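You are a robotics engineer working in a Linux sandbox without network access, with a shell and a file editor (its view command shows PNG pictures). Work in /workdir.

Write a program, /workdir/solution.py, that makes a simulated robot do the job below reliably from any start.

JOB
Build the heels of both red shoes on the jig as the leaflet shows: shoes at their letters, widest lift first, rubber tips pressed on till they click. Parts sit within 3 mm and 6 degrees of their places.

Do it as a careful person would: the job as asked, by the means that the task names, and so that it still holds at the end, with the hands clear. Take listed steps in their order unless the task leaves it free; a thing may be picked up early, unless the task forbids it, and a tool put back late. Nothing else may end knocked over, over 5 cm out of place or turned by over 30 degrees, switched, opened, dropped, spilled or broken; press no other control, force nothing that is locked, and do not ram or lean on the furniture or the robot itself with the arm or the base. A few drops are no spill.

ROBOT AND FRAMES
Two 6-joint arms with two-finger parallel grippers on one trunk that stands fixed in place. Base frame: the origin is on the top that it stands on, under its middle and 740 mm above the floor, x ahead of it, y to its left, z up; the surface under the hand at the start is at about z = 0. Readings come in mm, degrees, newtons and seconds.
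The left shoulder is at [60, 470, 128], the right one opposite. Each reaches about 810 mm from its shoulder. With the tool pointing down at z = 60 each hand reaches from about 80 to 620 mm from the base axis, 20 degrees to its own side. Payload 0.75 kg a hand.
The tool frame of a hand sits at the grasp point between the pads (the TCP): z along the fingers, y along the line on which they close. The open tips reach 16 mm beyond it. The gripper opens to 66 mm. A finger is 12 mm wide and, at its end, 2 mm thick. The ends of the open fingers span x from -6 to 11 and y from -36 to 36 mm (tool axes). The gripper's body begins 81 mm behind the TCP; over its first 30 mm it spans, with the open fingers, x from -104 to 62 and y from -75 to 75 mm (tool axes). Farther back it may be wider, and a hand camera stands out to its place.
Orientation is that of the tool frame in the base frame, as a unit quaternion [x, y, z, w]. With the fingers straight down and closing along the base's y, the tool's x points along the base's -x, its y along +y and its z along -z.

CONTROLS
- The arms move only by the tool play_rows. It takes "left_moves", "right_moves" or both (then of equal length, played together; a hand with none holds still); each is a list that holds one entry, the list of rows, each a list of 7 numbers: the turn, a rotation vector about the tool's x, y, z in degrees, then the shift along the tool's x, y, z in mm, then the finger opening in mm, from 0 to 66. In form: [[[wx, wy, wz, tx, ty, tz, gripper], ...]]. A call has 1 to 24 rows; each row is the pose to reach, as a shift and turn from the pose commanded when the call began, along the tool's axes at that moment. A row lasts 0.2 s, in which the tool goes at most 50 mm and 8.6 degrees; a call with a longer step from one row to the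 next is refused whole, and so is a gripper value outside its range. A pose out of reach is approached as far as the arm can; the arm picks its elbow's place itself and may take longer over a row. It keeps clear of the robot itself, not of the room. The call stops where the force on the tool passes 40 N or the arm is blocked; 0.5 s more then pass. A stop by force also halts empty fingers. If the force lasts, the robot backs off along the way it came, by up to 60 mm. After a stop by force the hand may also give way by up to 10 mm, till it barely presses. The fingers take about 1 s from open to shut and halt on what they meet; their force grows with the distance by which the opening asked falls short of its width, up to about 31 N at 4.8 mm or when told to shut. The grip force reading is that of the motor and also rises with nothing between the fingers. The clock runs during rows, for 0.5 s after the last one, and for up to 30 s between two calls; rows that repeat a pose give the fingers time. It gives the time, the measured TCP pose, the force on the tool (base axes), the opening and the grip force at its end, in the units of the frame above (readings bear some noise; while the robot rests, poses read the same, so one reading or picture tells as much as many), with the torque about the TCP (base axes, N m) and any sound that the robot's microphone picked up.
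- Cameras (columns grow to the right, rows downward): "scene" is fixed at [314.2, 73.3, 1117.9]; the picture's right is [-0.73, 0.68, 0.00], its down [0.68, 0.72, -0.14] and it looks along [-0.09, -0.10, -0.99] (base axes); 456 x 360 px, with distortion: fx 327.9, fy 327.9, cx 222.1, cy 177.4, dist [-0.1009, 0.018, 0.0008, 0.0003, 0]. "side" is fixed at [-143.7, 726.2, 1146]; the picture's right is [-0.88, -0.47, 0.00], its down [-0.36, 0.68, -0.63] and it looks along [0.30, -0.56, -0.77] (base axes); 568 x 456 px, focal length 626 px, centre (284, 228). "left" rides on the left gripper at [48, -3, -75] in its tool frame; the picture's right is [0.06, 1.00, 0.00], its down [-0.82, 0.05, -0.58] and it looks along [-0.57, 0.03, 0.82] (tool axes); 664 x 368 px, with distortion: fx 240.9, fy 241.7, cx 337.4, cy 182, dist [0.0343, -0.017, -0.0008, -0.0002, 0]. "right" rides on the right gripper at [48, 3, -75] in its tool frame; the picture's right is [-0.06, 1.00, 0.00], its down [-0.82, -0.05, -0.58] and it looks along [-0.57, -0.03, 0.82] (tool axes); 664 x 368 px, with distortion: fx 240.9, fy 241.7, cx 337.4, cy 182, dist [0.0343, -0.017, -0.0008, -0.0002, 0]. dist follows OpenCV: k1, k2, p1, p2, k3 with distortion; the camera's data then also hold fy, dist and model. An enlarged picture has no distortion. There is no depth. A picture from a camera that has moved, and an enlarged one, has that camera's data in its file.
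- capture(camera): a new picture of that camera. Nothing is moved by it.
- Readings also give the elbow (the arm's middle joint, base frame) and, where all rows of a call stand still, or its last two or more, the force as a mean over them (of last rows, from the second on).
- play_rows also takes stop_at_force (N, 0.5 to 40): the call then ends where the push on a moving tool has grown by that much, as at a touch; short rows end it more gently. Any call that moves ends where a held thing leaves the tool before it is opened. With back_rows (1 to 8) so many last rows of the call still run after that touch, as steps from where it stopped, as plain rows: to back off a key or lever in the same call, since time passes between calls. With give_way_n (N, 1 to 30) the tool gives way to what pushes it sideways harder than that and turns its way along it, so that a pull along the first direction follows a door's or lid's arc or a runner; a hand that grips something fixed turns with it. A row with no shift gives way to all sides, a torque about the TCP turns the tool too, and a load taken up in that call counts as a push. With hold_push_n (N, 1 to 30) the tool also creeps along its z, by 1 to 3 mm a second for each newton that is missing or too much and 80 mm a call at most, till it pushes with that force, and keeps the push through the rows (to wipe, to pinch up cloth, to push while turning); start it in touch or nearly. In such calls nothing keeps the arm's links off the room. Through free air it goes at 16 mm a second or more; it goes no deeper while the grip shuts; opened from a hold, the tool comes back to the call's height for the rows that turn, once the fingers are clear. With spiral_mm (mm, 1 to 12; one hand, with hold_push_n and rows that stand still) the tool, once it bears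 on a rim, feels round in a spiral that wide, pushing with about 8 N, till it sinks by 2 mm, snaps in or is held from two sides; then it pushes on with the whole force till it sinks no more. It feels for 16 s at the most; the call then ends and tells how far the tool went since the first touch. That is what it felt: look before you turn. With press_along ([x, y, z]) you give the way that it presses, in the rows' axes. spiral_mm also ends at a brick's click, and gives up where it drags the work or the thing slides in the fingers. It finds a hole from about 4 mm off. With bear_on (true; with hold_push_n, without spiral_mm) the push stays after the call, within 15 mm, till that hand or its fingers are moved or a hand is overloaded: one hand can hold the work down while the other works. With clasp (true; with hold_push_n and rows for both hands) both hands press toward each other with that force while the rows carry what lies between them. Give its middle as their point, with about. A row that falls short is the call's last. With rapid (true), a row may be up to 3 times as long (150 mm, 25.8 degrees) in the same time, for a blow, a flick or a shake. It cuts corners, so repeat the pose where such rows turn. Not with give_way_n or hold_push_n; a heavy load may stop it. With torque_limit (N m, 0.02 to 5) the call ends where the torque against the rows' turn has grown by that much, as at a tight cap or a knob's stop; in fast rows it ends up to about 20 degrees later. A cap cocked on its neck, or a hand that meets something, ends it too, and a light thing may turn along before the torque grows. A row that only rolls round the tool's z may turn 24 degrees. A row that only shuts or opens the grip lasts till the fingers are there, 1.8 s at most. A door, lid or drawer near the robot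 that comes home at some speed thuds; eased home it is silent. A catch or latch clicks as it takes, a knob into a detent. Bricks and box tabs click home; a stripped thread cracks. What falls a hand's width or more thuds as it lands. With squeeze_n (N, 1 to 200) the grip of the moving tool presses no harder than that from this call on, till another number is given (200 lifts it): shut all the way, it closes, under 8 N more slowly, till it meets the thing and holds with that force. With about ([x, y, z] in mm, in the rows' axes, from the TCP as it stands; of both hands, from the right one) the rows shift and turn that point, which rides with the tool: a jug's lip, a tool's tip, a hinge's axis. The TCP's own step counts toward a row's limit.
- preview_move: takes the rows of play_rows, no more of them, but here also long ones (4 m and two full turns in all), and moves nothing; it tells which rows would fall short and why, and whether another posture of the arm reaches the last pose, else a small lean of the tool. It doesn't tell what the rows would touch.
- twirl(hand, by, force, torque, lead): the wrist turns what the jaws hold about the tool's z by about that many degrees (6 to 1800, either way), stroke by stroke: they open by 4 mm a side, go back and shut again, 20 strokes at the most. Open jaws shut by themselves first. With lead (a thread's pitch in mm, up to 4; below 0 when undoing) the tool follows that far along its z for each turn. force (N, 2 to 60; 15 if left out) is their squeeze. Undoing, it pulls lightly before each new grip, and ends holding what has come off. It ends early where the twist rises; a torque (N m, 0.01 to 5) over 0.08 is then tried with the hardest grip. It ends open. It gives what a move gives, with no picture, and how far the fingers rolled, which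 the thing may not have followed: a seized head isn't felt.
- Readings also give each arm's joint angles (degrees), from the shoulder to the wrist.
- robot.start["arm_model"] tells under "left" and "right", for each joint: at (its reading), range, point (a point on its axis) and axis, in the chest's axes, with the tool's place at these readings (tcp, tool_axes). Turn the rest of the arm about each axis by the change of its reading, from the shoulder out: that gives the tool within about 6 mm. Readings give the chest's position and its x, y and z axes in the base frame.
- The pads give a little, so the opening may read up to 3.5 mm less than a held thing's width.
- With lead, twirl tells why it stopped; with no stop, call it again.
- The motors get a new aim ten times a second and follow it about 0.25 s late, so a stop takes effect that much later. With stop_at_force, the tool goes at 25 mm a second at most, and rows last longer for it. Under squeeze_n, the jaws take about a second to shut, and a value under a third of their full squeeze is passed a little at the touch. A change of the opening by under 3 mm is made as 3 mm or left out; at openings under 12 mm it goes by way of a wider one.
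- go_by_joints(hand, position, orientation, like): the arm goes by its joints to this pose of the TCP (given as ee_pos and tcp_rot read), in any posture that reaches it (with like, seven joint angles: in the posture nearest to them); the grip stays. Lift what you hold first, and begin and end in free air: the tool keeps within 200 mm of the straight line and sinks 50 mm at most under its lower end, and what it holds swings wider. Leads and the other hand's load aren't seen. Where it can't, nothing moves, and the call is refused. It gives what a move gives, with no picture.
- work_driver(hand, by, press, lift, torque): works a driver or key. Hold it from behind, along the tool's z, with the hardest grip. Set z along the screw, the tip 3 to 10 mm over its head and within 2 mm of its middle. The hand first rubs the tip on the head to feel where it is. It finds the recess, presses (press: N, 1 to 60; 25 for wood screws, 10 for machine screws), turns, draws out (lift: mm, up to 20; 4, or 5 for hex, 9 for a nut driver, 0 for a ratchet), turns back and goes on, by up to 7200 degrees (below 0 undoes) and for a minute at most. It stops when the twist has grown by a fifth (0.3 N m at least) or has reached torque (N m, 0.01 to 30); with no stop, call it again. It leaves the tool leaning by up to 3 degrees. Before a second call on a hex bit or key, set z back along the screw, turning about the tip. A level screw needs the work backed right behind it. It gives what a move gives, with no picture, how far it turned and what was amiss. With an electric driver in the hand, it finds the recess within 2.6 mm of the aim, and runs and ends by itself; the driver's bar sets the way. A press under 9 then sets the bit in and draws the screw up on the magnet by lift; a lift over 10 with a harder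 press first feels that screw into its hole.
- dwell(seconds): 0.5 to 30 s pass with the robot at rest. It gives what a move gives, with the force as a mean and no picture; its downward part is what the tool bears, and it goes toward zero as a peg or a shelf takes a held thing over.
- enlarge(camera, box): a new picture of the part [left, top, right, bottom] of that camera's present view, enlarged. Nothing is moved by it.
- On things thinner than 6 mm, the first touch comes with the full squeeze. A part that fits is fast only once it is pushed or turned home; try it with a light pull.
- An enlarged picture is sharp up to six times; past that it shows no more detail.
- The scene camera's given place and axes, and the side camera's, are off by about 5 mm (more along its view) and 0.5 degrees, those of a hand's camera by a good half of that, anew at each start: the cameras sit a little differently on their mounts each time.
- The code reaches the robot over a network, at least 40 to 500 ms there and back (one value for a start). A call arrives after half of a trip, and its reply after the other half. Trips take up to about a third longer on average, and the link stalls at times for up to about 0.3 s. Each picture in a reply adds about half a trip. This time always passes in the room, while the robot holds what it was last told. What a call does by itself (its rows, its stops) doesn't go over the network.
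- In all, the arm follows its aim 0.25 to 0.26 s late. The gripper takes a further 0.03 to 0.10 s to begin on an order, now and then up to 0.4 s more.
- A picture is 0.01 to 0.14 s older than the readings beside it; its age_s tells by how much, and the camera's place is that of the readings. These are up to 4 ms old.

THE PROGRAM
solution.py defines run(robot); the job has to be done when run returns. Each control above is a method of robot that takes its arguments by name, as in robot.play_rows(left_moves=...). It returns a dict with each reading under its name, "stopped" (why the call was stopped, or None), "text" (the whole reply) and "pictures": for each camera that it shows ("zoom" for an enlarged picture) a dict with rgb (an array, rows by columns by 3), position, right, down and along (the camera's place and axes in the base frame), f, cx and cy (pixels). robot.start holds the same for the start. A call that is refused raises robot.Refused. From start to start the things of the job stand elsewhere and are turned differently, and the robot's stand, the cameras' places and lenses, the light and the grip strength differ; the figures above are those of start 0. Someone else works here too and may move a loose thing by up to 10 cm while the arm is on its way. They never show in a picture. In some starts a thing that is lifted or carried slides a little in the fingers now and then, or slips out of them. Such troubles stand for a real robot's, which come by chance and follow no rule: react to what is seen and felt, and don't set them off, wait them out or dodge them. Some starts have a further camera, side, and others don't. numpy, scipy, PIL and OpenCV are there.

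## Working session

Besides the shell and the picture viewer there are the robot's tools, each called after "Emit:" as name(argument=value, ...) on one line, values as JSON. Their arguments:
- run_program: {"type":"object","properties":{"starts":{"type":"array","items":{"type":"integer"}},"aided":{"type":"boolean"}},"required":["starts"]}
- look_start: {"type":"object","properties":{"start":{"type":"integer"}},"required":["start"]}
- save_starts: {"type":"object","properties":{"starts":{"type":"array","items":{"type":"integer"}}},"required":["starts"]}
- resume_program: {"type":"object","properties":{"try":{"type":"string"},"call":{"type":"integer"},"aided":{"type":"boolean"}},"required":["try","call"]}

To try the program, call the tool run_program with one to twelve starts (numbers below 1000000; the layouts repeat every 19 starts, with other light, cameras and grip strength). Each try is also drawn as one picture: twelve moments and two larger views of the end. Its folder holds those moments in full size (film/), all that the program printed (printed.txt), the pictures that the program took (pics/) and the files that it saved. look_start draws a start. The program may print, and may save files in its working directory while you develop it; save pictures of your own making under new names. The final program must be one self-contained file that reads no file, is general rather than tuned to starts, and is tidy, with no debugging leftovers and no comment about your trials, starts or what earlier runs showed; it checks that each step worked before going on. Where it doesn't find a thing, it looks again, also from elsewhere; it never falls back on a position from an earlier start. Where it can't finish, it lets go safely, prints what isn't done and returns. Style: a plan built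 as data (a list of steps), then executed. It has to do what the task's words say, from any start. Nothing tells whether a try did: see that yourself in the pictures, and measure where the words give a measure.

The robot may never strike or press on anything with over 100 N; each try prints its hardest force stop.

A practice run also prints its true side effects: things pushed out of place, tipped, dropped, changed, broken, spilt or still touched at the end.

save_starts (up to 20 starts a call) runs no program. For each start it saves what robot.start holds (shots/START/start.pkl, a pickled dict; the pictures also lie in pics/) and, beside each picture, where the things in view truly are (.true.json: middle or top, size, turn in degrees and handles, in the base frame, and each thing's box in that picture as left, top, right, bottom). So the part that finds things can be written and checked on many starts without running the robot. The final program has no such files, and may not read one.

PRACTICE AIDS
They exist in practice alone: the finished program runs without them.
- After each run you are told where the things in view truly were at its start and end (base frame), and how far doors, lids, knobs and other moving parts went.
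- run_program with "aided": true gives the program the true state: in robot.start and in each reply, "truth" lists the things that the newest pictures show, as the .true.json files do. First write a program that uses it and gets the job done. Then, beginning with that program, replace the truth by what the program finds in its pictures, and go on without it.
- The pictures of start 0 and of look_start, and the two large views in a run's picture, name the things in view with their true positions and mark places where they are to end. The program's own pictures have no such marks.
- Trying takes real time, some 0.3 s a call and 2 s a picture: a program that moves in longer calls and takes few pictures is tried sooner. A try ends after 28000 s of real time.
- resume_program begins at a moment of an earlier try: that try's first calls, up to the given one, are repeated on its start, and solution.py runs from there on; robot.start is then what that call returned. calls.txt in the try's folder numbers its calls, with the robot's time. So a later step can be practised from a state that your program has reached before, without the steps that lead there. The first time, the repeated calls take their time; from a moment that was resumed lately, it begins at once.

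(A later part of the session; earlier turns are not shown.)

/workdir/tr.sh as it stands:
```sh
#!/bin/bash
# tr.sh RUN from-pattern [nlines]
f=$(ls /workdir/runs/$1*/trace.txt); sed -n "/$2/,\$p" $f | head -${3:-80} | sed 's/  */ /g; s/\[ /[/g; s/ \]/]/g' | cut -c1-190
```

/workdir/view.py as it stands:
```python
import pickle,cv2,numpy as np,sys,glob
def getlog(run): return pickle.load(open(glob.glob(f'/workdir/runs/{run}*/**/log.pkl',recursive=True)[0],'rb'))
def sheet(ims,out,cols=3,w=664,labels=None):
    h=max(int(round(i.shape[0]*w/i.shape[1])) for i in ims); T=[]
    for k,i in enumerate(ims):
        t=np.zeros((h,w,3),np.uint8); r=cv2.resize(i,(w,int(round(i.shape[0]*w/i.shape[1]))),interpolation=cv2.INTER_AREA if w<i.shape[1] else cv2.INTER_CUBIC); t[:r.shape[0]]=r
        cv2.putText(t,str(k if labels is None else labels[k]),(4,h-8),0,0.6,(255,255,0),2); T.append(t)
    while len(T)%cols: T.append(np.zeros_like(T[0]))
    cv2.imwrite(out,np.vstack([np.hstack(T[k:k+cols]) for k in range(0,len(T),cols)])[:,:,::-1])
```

```bash
cd /workdir && ./tr.sh 024_start3 'DROP left grey' 75
```

```text
DROP left grey lift from [338.8 392.6 17.5] ypr[0.3 0.4 0.6] call 331
 play left 1 t731 [350.7 392.8 35.2] ypr[0. 0.7 0.2] trail [-3.5 -2.3 -4.8] F [0.1 -0.3 -0.4] w 41.6 
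PIC 117 left call 333 tool [350.9 393. 35.2] ypr[0.1 0.6 0.2] cpu 121
 + left grey lift n54 sup0.96 sur19 col0.65 in hand [-10. 0.1 -20.5] ypr[0.4 -0.4 0.1] sd [0.6 0.5 0.4 0.5 0.5 0.6]
SETBACK the left grey lift is not in the fingers call 334
 play left 29 t736 [264.9 98.8 202.1] ypr[0.4 -1. 0.8] trail [0. 0. 0.] F [-1. 1. -2.] w 0.0 stopped in row 19 (left hand): the held thing left the tool; the commanded pose is now the measur
 play left 1 t738 [264.9 99.6 202.4] ypr[0.4 -1. 0.9] trail [-0.1 0.8 0.2] F [-1.4 1.7 -2.] w 65.9 
STEP put the grey lift on the left shoe call 335
 play left 5 t740 [167.2 99.4 226.9] ypr[1. -1.6 1.] trail [2.4 -1.6 -2.5] F [1.9 -4.4 1.4] w 65.9 
PIC 118 left call 337 tool [167.4 99.5 226.9] ypr[1.1 -1.6 1.1] cpu 121
 + jig n106 sup0.68 sur1 col0.32 in room [330.2 28. 0.8] ypr[0.1 0.2 0.1] sd [0. 0.1 0.1 0.9 0.8 0.3]
 - left grey lift n62 sup0.44 sur2 col0.32
 - left grey lift n66 sup0.41 sur3 col0.53
 - left grey lift n55 sup0.38 sur2 col0.46
 - left grey lift n29 sup0.52 sur1 col0.37
 - left grey lift n69 sup0.42 sur3 col0.44
 - left grey lift n62 sup0.35 sur2 col0.37
 == hunt False
 play left 5 t745 [131.9 33.1 229.1] ypr[1. -2. 0.5] trail [1.4 2.6 -0.3] F [-0.8 6.8 -3.3] w 65.9 
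PIC 119 left call 339 tool [132.2 32.4 229.3] ypr[1.1 -2.1 0.6] cpu 124
 + jig n95 sup0.67 sur2 col0.15 in room [330.1 28. 0.8] ypr[0.1 0.2 0.1] sd [0. 0.1 0.1 0.9 0.8 0.3]
 left grey lift no fit
 left grey lift no fit
 left grey lift no fit
 left grey lift no fit
 left grey lift no fit
 left grey lift no fit
 == hunt False
 play left 7 t749 [218.9 169.6 229.2] ypr[1. -1.2 1.2] trail [-1.7 -2.8 -0.9] F [1.5 -5. 2.2] w 65.9 
PIC 120 left call 341 tool [219.1 169.6 229.4] ypr[1.1 -1.2 1.3] cpu 125
 - left board n83 sup1.00 sur69 col0.54
 + left shoe n64 sup0.95 sur16 col0.25 in jig [-83.9 52.2 111.7] ypr[0. -0.2 -0.1] sd [0.1 0. 0. 0.1 0.1 0.1]
 - left grey lift n54 sup0.39 sur1 col0.52
 - left grey lift n41 sup0.49 sur0 col0.49
 - left grey lift n45 sup0.33 sur1 col0.40
 - left grey lift n52 sup0.52 sur2 col0.45
 - left grey lift n52 sup0.35 sur1 col0.54
 - left grey lift n49 sup0.37 sur2 col0.50
 == hunt False
 play left 6 t754 [206.2 65.3 231.1] ypr[1.2 -1.5 0.6] trail [1.4 2.6 1.2] F [-0.9 5.8 -2.7] w 65.9 
PIC 121 left call 343 tool [206.2 65. 230.6] ypr[1.2 -1.5 0.8] cpu 127
 - left grey lift n60 sup0.23 sur3 col0.61
 - left grey lift n74 sup0.28 sur1 col0.50
 - left grey lift n42 sup0.21 sur0 col0.25
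 left grey lift no fit
 - left grey lift n63 sup0.40 sur2 col0.39
 left grey lift no fit
 == hunt False
 play left 6 t758 [203.2 200.6 229.3] ypr[0.6 -1. 1.] trail [-1.1 -2.5 0.] F [2.1 -4.4 2.4] w 65.9 
PIC 122 left call 345 tool [203.5 201.1 229.3] ypr[0.6 -1.1 1.2] cpu 129
 + left board n85 sup0.99 sur37 col0.56 in room [339.1 300.3 -0.4] ypr[0.5 0. -0.3] sd [0.1 0.1 0.1 1.1 0.9 0.4]
 - left grey lift n47 sup0.38 sur0 col0.46
 - left grey lift n49 sup0.37 sur2 col0.62
 - left grey lift n59 sup0.34 sur1 col0.49
 - left grey lift n58 sup0.33 sur2 col0.45
 - left grey lift n39 sup0.49 sur1 col0.41
 + left grey lift n50 sup0.64 sur1 col0.59 in room [264.3 108. 13.5] ypr[22.7 0.1 0.7] sd [1.3 1.4 1.6 1. 1.4 2.8]
 == hunt True
 play left 7 t762 [204.5 149.4 200.] ypr[-26.6 -0.8 1.4] trail [0.7 3.8 0.5] F [-0.7 4.9 -1.6] w 65.9 
PIC 123 left call 347 tool [204.5 149.5 200.5] ypr[-26.4 -0.9 1.4] cpu 130
 - left board n66 sup1.00 sur57 col0.43
 + left grey lift n62 sup0.56 sur1 col0.62 in room [264.8 108.8 12.6] ypr[23.2 0.5 1.9] sd [1.5 1.5 1.2 1.1 1.2 2.2]
SETBACK the left arm was stopped in row 20 (left hand): the force on the tool passed its limit at 44 N (the readings are from after the stop); the commanded pose is now the measured one call
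 play left 23 t769 [276.1 104.9 131.1] ypr[24.5 -0.6 -4.9] trail [0. 0. 0.] F [-0.3 0.3 0.3] w 65.9 stopped in row 20 (left hand): the force on the tool passed its limit at 44 N (the reading
 play left 3 t770 [278.3 111.8 155.4] ypr[25. -1.8 -3.1] trail [0.2 1.2 -9.8] F [1.5 0.2 -2.1] w 65.9 
 play left 1 t772 [278.3 111.7 155.8] ypr[25. -1.9 -3.1] trail [0.2 1.2 -9.4] F [1. 0.5 -2.7] w 65.9 
STEP put the grey lift on the left shoe call 350
SETBACK the left arm was stopped in row 8 (left hand): the force on the tool passed its limit at 48 N (the readings are from after the stop); the commanded pose is now the measured one call 
 play left 11 t774 [277.4 104.9 131.1] ypr[25. -1. -5.] trail [0. 0. 0.] F [-2.3 3.4 3.4] w 65.4 stopped in row 8 (left hand): the force on the tool passed its limit at 48 N (the readings ar
 play left 3 t775 [279.6 111. 156.3] ypr[25.7 -2.3 -3.6] trail [0.5 0.5 -8.9] F [0.2 -0.4 -2.6] w 65.9 
 play left 1 t776 [279.7 110.9 156.7] ypr[25.7 -2.3 -3.6] trail [0.6 0.4 -8.5] F [1. -0.3 -2.4] w 65.9 
STEP put the grey lift on the left shoe call 353
SETBACK the left arm was stopped in row 8 (left hand): the force on the tool passed its limit at 50 N (the readings are from after the stop); the commanded pose is now the measured one call 
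 play left 11 t779 [278.7 104.3 130.8] ypr[24.7 -1.3 -5.3] trail [0. 0. 0.] F [-2.1 4.3 4.] w 65.4 stopped in row 8 (left hand): the force on the tool passed its limit at 50 N (the readings 
 play left 3 t780 [281. 110.7 156.1] ypr[25.5 -2.5 -3.6] trail [0.8 0.7 -8.9] F [0.2 0.2 -2.1] w 65.9 
```

View /workdir/runs/024_start3/film.png

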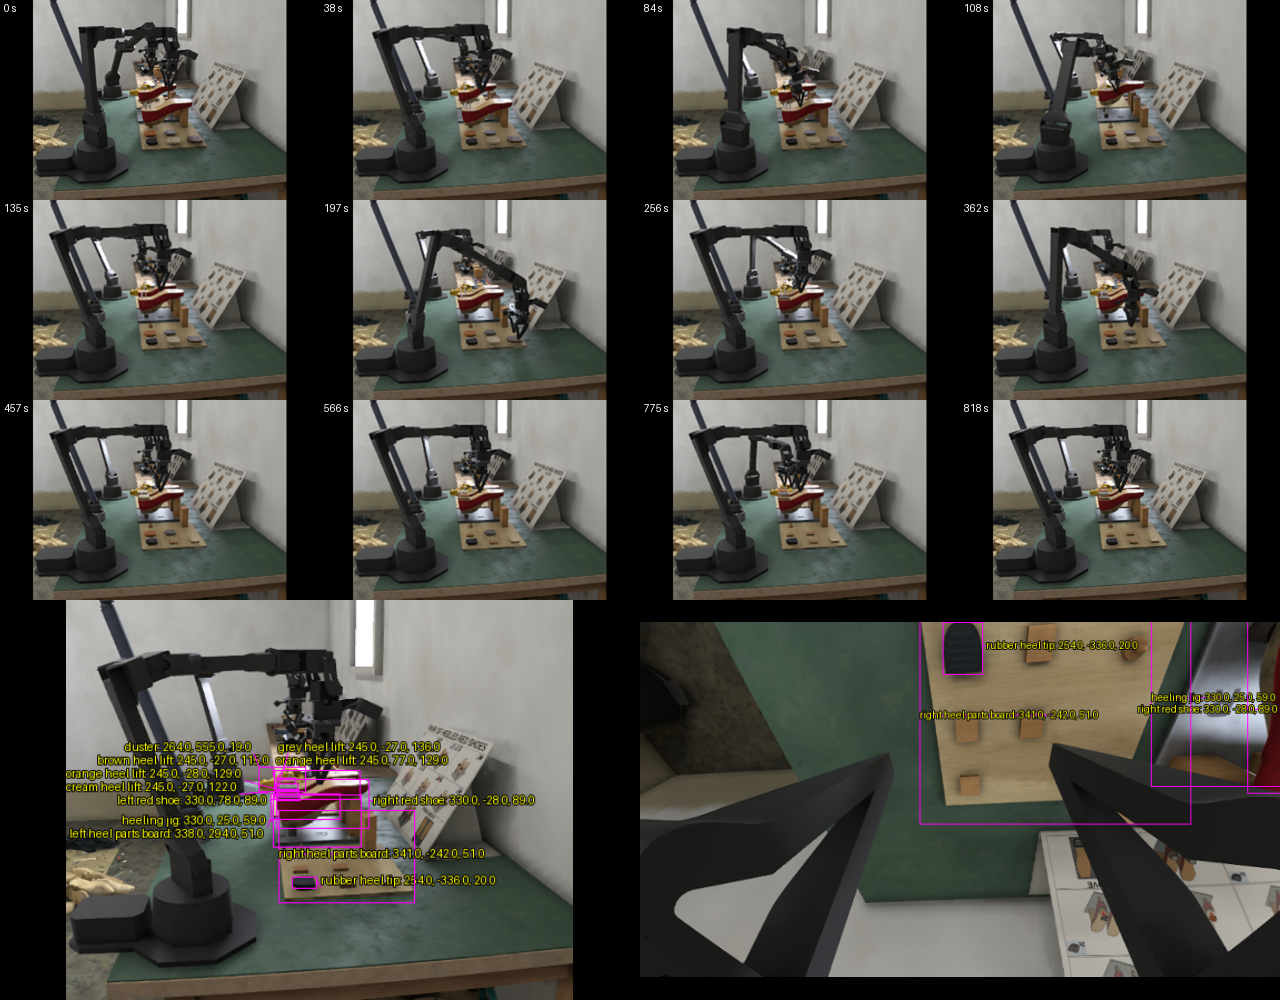

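```bash
cd /workdir && ./tr.sh 024_start12 'DROP right grey' 260 | grep -vE '^ \+ (jig|right board|left|right shoe n.* sup(0\.[89]|1))' | grep -vE '^ play' | cut -c1-150 | head -120
```

```text
DROP right grey lift from [253.2 15.6 179.9] ypr[-0.5 -0. -1.6] call 303
SETBACK the right grey lift is not in the fingers call 304
STEP put the grey lift on the right shoe call 305
PIC 105 right call 307 tool [161.9 2. 214.8] ypr[-0. -0.1 -2.2] cpu 117
 - right grey lift n68 sup0.46 sur1 col0.60
 - right grey lift n69 sup0.23 sur2 col0.54
 - right grey lift n68 sup0.29 sur2 col0.61
 - right grey lift n62 sup0.35 sur4 col0.41
 - right grey lift n69 sup0.39 sur1 col0.49
 + right grey lift n64 sup0.69 sur3 col0.68 in room [190.8 -129.4 6.6] ypr[-48.4 -0. 0.5] sd [1.3 1.2 0.9 1.3 1. 1.7]
 == hunt True
PIC 106 right call 309 tool [126.3 -163.1 192.6] ypr[27.5 0.4 -1.2] cpu 121
 + right grey lift n57 sup0.81 sur2 col0.65 WIDE5 in room [192.1 -127.1 8.4] ypr[-46.2 -1.2 7.4] sd [2.8 2.6 1.2 1.1 1.3 1.8]
 - left shoe n21 sup0.33 sur0 col0.01
PIC 107 right call 312 tool [176.2 -122.8 74.3] ypr[-48.4 -21.5 7.6] cpu 122
 + right grey lift n66 sup0.80 sur5 col0.62 in room [190.6 -127.5 9.2] ypr[-48.2 -6.2 7.2] sd [0.5 0.5 0.4 1.1 1. 0.7]
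PIC 108 right call 314 tool [185.7 -126.8 42.6] ypr[-51.1 -26. 7.9] cpu 123
 + right grey lift n68 sup0.79 sur14 col0.51 in room [190. -127.1 8.6] ypr[-48. -6.2 7.3] sd [0.3 0.3 0.3 1. 0.9 0.5]
PIC 109 right call 316 tool [183.4 -126.4 42.] ypr[-51.2 -25.8 8.] cpu 124
 - jig n30 sup0.40 sur0 col0.03
 + right grey lift n67 sup0.78 sur6 col0.46 in room [189.8 -126.9 8.4] ypr[-48. -6.2 7.4] sd [0.3 0.2 0.2 1. 0.9 0.5]
 == advance 0.1 miss [0.5 0.5 0.2]
PIC 110 right call 318 tool [190.2 -129.9 27.2] ypr[-50.8 -26.2 7.8] cpu 126
 + right grey lift n68 sup0.81 sur15 col0.44 in room [189.6 -126.9 8.1] ypr[-48. -6.2 7.4] sd [0.2 0.2 0.2 1. 0.9 0.5]
PIC 111 right call 321 tool [190.8 -130.9 61.2] ypr[-50.5 -26.6 7.5] cpu 127
 + right grey lift n56 sup0.75 sur0 col0.27 in hand [-10.7 -0.2 -16.4] ypr[0.6 20.4 0.9] sd [0.4 0.3 0.4 0.6 0.5 0.6]
PIC 112 right call 324 tool [252.9 21.5 182.1] ypr[0.2 -20.2 -1.3] cpu 128
 + right grey lift n56 sup0.71 sur1 col0.39 in hand [-10.8 -0.2 -16.2] ypr[0.5 20.6 0.8] sd [0.3 0.3 0.3 0.6 0.5 0.6]
PIC 113 right call 326 tool [252.9 19.1 165.1] ypr[-0.2 -20.7 -1.7] cpu 129
 + right grey lift n56 sup0.75 sur4 col0.44 WIDE5 in hand [-7.9 -0.6 -21.8] ypr[-0.8 18.1 -0.8] sd [0.5 0.5 0.5 0.6 0.5 0.6]
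PIC 114 right call 328 tool [251.8 18.2 170.5] ypr[0.3 -18.1 -0.3] cpu 130
 + right grey lift n56 sup0.75 sur0 col0.39 in hand [-7.9 -0.7 -21.8] ypr[-0.9 18. -0.9] sd [0.4 0.4 0.4 0.5 0.5 0.6]
PIC 115 right call 330 tool [251.8 20.2 173.3] ypr[0.4 -18.4 0.6] cpu 131
 + right grey lift n56 sup0.71 sur0 col0.32 in hand [-7.9 -0.7 -21.9] ypr[-1. 18. -0.9] sd [0.4 0.4 0.4 0.5 0.5 0.6]
 == advance -1.1 miss [0.9 0.2 -1.1]
PIC 116 right call 333 tool [252. 19.9 156.3] ypr[0.4 -18.3 0.6] cpu 132
 + right grey lift n52 sup0.62 sur1 col0.26 in hand [-7.9 -0.7 -21.7] ypr[-1.3 18.2 -1.1] sd [0.3 0.4 0.4 0.5 0.5 0.6]
PIC 117 right call 336 tool [253.7 20.7 199.1] ypr[0.4 -18.4 0.7] cpu 133
 + right grey lift n61 sup0.75 sur1 col0.55 WIDE5 in right shoe [-2.9 -0.2 25.6] ypr[0.6 0.6 0.4] sd [0.6 0.5 0.3 0.4 0.2 0.5]
PIC 118 right call 338 tool [253.9 -24. 181.4] ypr[0. -19.7 -1.1] cpu 134
 - right grey lift n66 sup0.38 sur6 col0.52
 + right grey lift n61 sup0.75 sur0 col0.49 WIDE5 in right shoe [-3.2 -1.6 25.1] ypr[1.4 0.8 1.] sd [0.4 0.4 0.3 0.3 0.3 0.4]
SETBACK the right grey lift does not sit on the pins call 338
STEP put the grey lift on the right shoe call 339
PIC 119 right call 341 tool [232.7 18.5 207.6] ypr[0.9 -19.7 0.2] cpu 135
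 + right grey lift n66 sup0.73 sur2 col0.54 in right shoe [-3.6 0.2 26.1] ypr[1.2 0.6 0.9] sd [0.4 0.4 0.4 0.4 0.2 0.5]
PIC 120 right call 343 tool [244.3 19.7 173.6] ypr[0.8 -19.9 0.1] cpu 136
 + right grey lift n68 sup0.65 sur6 col0.49 in right shoe [-3.6 0.2 25.6] ypr[1.4 0.7 0.7] sd [0.3 0.3 0.3 0.2 0.2 0.3]
 == advance 0.6 miss [1. -0.1 1.]
PIC 121 right call 345 tool [251.4 19.2 157.5] ypr[0.9 -19.8 -0.3] cpu 137
 - jig n28 sup0.57 sur7 col0.12
 + right grey lift n67 sup0.60 sur7 col0.37 in right shoe [-3.5 0.2 25.1] ypr[1.4 0.6 0.5] sd [0.3 0.2 0.2 0.2 0.1 0.2]
PIC 122 right call 348 tool [252.3 18. 190.8] ypr[0.9 -19.9 -1.3] cpu 138
 + right grey lift n54 sup0.70 sur4 col0.31 in hand [-10.4 -0.2 -17.2] ypr[-1.1 19.8 0.6] sd [0.4 0.4 0.4 0.6 0.5 0.6]
PIC 123 right call 350 tool [254.3 19.9 184.3] ypr[1.3 -19.9 -1.8] cpu 139
 + right grey lift n54 sup0.69 sur1 col0.42 in hand [-10.6 -0.2 -16.9] ypr[-1.1 20.2 0.7] sd [0.4 0.4 0.4 0.6 0.5 0.6]
PIC 124 right call 352 tool [256.1 20.2 169.5] ypr[1. -20.2 -1.4] cpu 140
 + right grey lift n54 sup0.69 sur0 col0.39 in hand [-10.5 -0.2 -17.] ypr[-1.3 20. 0.6] sd [0.3 0.3 0.4 0.6 0.5 0.6]
PIC 125 right call 354 tool [254.4 18.8 168.7] ypr[1.4 -20. -1.5] cpu 141
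 + right grey lift n55 sup0.73 sur0 col0.41 in hand [-10.5 -0.2 -17.] ypr[-1.1 20.1 0.7] sd [0.3 0.3 0.3 0.6 0.5 0.6]
PIC 126 right call 356 tool [253.6 20.6 167.9] ypr[1.2 -20.1 -1.6] cpu 142
 + right grey lift n55 sup0.73 sur1 col0.33 in hand [-10.6 -0.1 -16.8] ypr[-1. 20.3 0.9] sd [0.3 0.3 0.3 0.5 0.5 0.6]
 == advance 12.6 miss [-0.4 3.1 12.6]
PIC 127 right call 359 tool [254.2 23. 166.5] ypr[0.9 -21.4 0.1] cpu 143
 + right grey lift n56 sup0.71 sur7 col0.29 in hand [-10.6 -0.1 -16.8] ypr[-1.1 21.4 1.] sd [0.3 0.3 0.3 0.5 0.5 0.6]
SETBACK the right grey lift did not go on call 360
STEP put the grey lift on the right shoe call 360
PIC 128 right call 361 tool [255.1 22.1 176.4] ypr[1.4 -21.5 -0.4] cpu 144
 + right grey lift n56 sup0.70 sur2 col0.27 in hand [-10.6 -0.1 -16.7] ypr[-1. 21.9 1.1] sd [0.3 0.3 0.3 0.5 0.5 0.6]
PIC 129 right call 363 tool [254.2 19.2 183.3] ypr[1.4 -22. -1.9] cpu 145
 + right grey lift n56 sup0.71 sur0 col0.39 in hand [-10.7 -0.1 -16.5] ypr[-1.1 22.1 1.] sd [0.3 0.3 0.3 0.5 0.5 0.6]
PIC 130 right call 365 tool [255.2 18. 167.3] ypr[1.4 -22.2 -2.2] cpu 146
 + right grey lift n56 sup0.71 sur1 col0.41 in hand [-10.8 -0.1 -16.3] ypr[-1. 22.3 1.] sd [0.3 0.3 0.3 0.5 0.5 0.6]
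PIC 131 right call 367 tool [251.8 20.1 165.8] ypr[1.6 -22.1 -2.6] cpu 147
 + right grey lift n56 sup0.79 sur1 col0.33 in hand [-10.9 -0.2 -16.1] ypr[-0.9 22.4 1.] sd [0.3 0.3 0.3 0.5 0.5 0.6]
PIC 132 right call 369 tool [253.6 20.6 169.8] ypr[1.2 -22.4 -1.6] cpu 148
 + right grey lift n56 sup0.71 sur0 col0.40 in hand [-10.8 -0.1 -16.2] ypr[-0.9 22.4 1.1] sd [0.3 0.3 0.3 0.5 0.5 0.6]
 == advance 12.3 miss [-0.6 3. 12.3]
PIC 133 right call 372 tool [253.3 22.6 165.7] ypr[0.7 -23.4 -0.4] cpu 149
 + right grey lift n54 sup0.76 sur4 col0.33 WIDE5 in hand [-8.1 -0.4 -21.1] ypr[-1.8 22.4 0.5] sd [0.6 0.4 0.6 0.6 0.5 0.6]
SETBACK the right grey lift did not go on call 373
STEP put the grey lift on the right shoe call 373
PIC 134 right call 374 tool [254.5 21.8 181.5] ypr[0.7 -23.5 -0.6] cpu 150
 + right grey lift n57 sup0.72 sur0 col0.34 in hand [-8. -0.4 -21.3] ypr[-1.9 22.2 0.5] sd [0.4 0.4 0.5 0.5 0.5 0.6]
PIC 135 right call 376 tool [250.2 21.4 187.3] ypr[2.2 -22.3 -1.7] cpu 151
 + right grey lift n57 sup0.72 sur0 col0.34 in hand [-8. -0.4 -21.3] ypr[-2. 22.3 0.3] sd [0.4 0.3 0.4 0.5 0.5 0.6]
PIC 136 right call 378 tool [248.4 18.5 169.7] ypr[2.1 -22.3 -2.2] cpu 152
 + right grey lift n57 sup0.74 sur0 col0.29 in hand [-8.1 -0.4 -21.2] ypr[-2. 22.4 0.2] sd [0.3 0.3 0.4 0.5 0.5 0.6]
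PIC 137 right call 380 tool [249.5 20.2 173.2] ypr[2. -22.4 -1.3] cpu 153
 + right grey lift n57 sup0.74 sur0 col0.39 in hand [-8. -0.4 -21.4] ypr[-1.9 22.2 0.3] sd [0.3 0.3 0.4 0.5 0.5 0.6]
 == advance -1.2 miss [1.1 -0.1 -1.2]
PIC 138 right call 383 tool [250.5 20.2 156.3] ypr[2.1 -22.4 -1.3] cpu 154
 + right grey lift n52 sup0.60 sur1 col0.29 in hand [-8. -0.5 -21.1] ypr[-2.2 22.4 0.1] sd [0.3 0.3 0.4 0.5 0.5 0.6]
PIC 139 right call 386 tool [251.8 17.8 196.2] ypr[2.3 -22.7 -1.7] cpu 155
 + right grey lift n60 sup0.82 sur1 col0.55 WIDE5 in right shoe [-3.7 -0.5 26.2] ypr[0.7 1.3 0.3] sd [0.5 0.5 0.3 0.4 0.2 0.4]
PIC 140 right call 388 tool [254.9 -24.4 180.7] ypr[0.3 -20.2 -1.6] cpu 156
 - right grey lift n66 sup0.39 sur2 col0.52
 + right grey lift n54 sup0.78 sur0 col0.48 WIDE5 in right shoe [-3. -2. 24.9] ypr[1.3 0.6 1.] sd [0.4 0.4 0.3 0.4 0.3 0.5]
SETBACK the right grey lift does not sit on the pins call 388
STEP put the grey lift on the right shoe call 389
PIC 141 right call 391 tool [232.7 17.1 208.1] ypr[0.8 -19.9 0.] cpu 157
 + right grey lift n66 sup0.68 sur2 col0.54 in right shoe [-3.7 -0.4 25.9] ypr[0.7 0.7 0.7] sd [0.4 0.4 0.4 0.4 0.2 0.5]
PIC 142 right call 393 tool [246.3 19.4 174.4] ypr[0. -20.2 -0.1] cpu 158
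 - jig n23 sup0.57 sur2 col0.11
 + right grey lift n68 sup0.59 sur5 col0.50 in right shoe [-3.6 -0.3 25.4] ypr[0.9 0.8 0.7] sd [0.3 0.3 0.3 0.2 0.2 0.3]
PIC 143 right call 395 tool [244.3 18.1 170.4] ypr[0.4 -19.8 -0.4] cpu 158
 + right grey lift n67 sup0.60 sur3 col0.46 in right shoe [-3.5 -0.3 25.2] ypr[1. 0.7 0.6] sd [0.3 0.2 0.2 0.2 0.1 0.3]
 == advance 0.0 miss [-0. 0.1 0.]
PIC 144 right call 398 tool [250.7 19.5 157.] ypr[0.6 -19.9 -0.2] cpu 159
 - right board n30 sup0.57 sur0 col0.27
 + right grey lift n68 sup0.57 sur5 col0.42 in right shoe [-3.5 -0.3 25.] ypr[1.1 0.7 0.6] sd [0.2 0.2 0.2 0.1 0.1 0.2]
PIC 145 right call 401 tool [251.7 17.4 188.6] ypr[0.7 -20.1 -0.9] cpu 160
 + right grey lift n56 sup0.70 sur24 col0.32 in hand [-7.4 -0.5 -18.5] ypr[-1.1 19.8 -0.5] sd [0.5 0.4 0.5 0.6 0.5 0.6]
PIC 146 right call 403 tool [250.6 19.8 186.2] ypr[0.9 -19.9 -0.1] cpu 161
 + right grey lift n56 sup0.66 sur1 col0.43 in hand [-7.3 -0.5 -18.8] ypr[-1.4 19.7 -0.8] sd [0.4 0.4 0.4 0.5 0.5 0.6]
PIC 147 right call 405 tool [250.2 18.3 168.6] ypr[0.9 -19.8 -0.3] cpu 162
 + right grey lift n56 sup0.70 sur1 col0.30 in hand [-7.1 -0.5 -19.1] ypr[-1.4 19.4 -0.9] sd [0.4 0.4 0.4 0.5 0.5 0.6]
PIC 148 right call 407 tool [251.1 20.1 170.5] ypr[1.2 -19.4 0.1] cpu 164
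 + right grey lift n56 sup0.73 sur1 col0.28 in hand [-7. -0.5 -19.3] ypr[-1.5 19.1 -1.] sd [0.3 0.4 0.4 0.5 0.5 0.6]
 == advance -0.8 miss [0.9 0.1 -0.8]
```

```bash
cd /workdir && cat v.py z.py; python v.py 024_start12 2 700 106 107 110 111 && cp tmp/a.png tmp/b.png
```

```text
import sys,glob,cv2
from view import sheet
# v.py RUN cols width n n n...
d=sys.argv[1] if '/' in sys.argv[1] else glob.glob(f'/workdir/runs/{sys.argv[1]}*')[0]
f=lambda n:glob.glob(d+'/**/v%03d.jpg'%n,recursive=True)[0]
N=[int(a) for a in sys.argv[4:]]
sheet([cv2.imread(f(n))[:,:,::-1] for n in N],'/workdir/tmp/a.png',int(sys.argv[2]),int(sys.argv[3]),N)
import sys,glob,cv2,pickle,numpy as np
from view import sheet
# z.py RUN cols w  n:x0,y0,x1,y1 ...   raw crops
R=pickle.load(open(glob.glob(f'/workdir/runs/{sys.argv[1]}*/rec.pkl')[0],'rb'))
P=[r['pictures'][kw['camera']]['rgb'] for k,kw,r in R['log'] if k=='capture']
ims=[];L=[]
for a in sys.argv[4:]:
    n,_,b=a.partition(':'); im=P[int(n)]
    if b: x0,y0,x1,y1=map(int,b.split(',')); im=im[y0:y1,x0:x1]
    ims.append(np.uint8(255*(im/255.)**0.7)); L.append(n)
sheet(ims,'/workdir/tmp/a.png',int(sys.argv[2]),int(sys.argv[3]),L)
```

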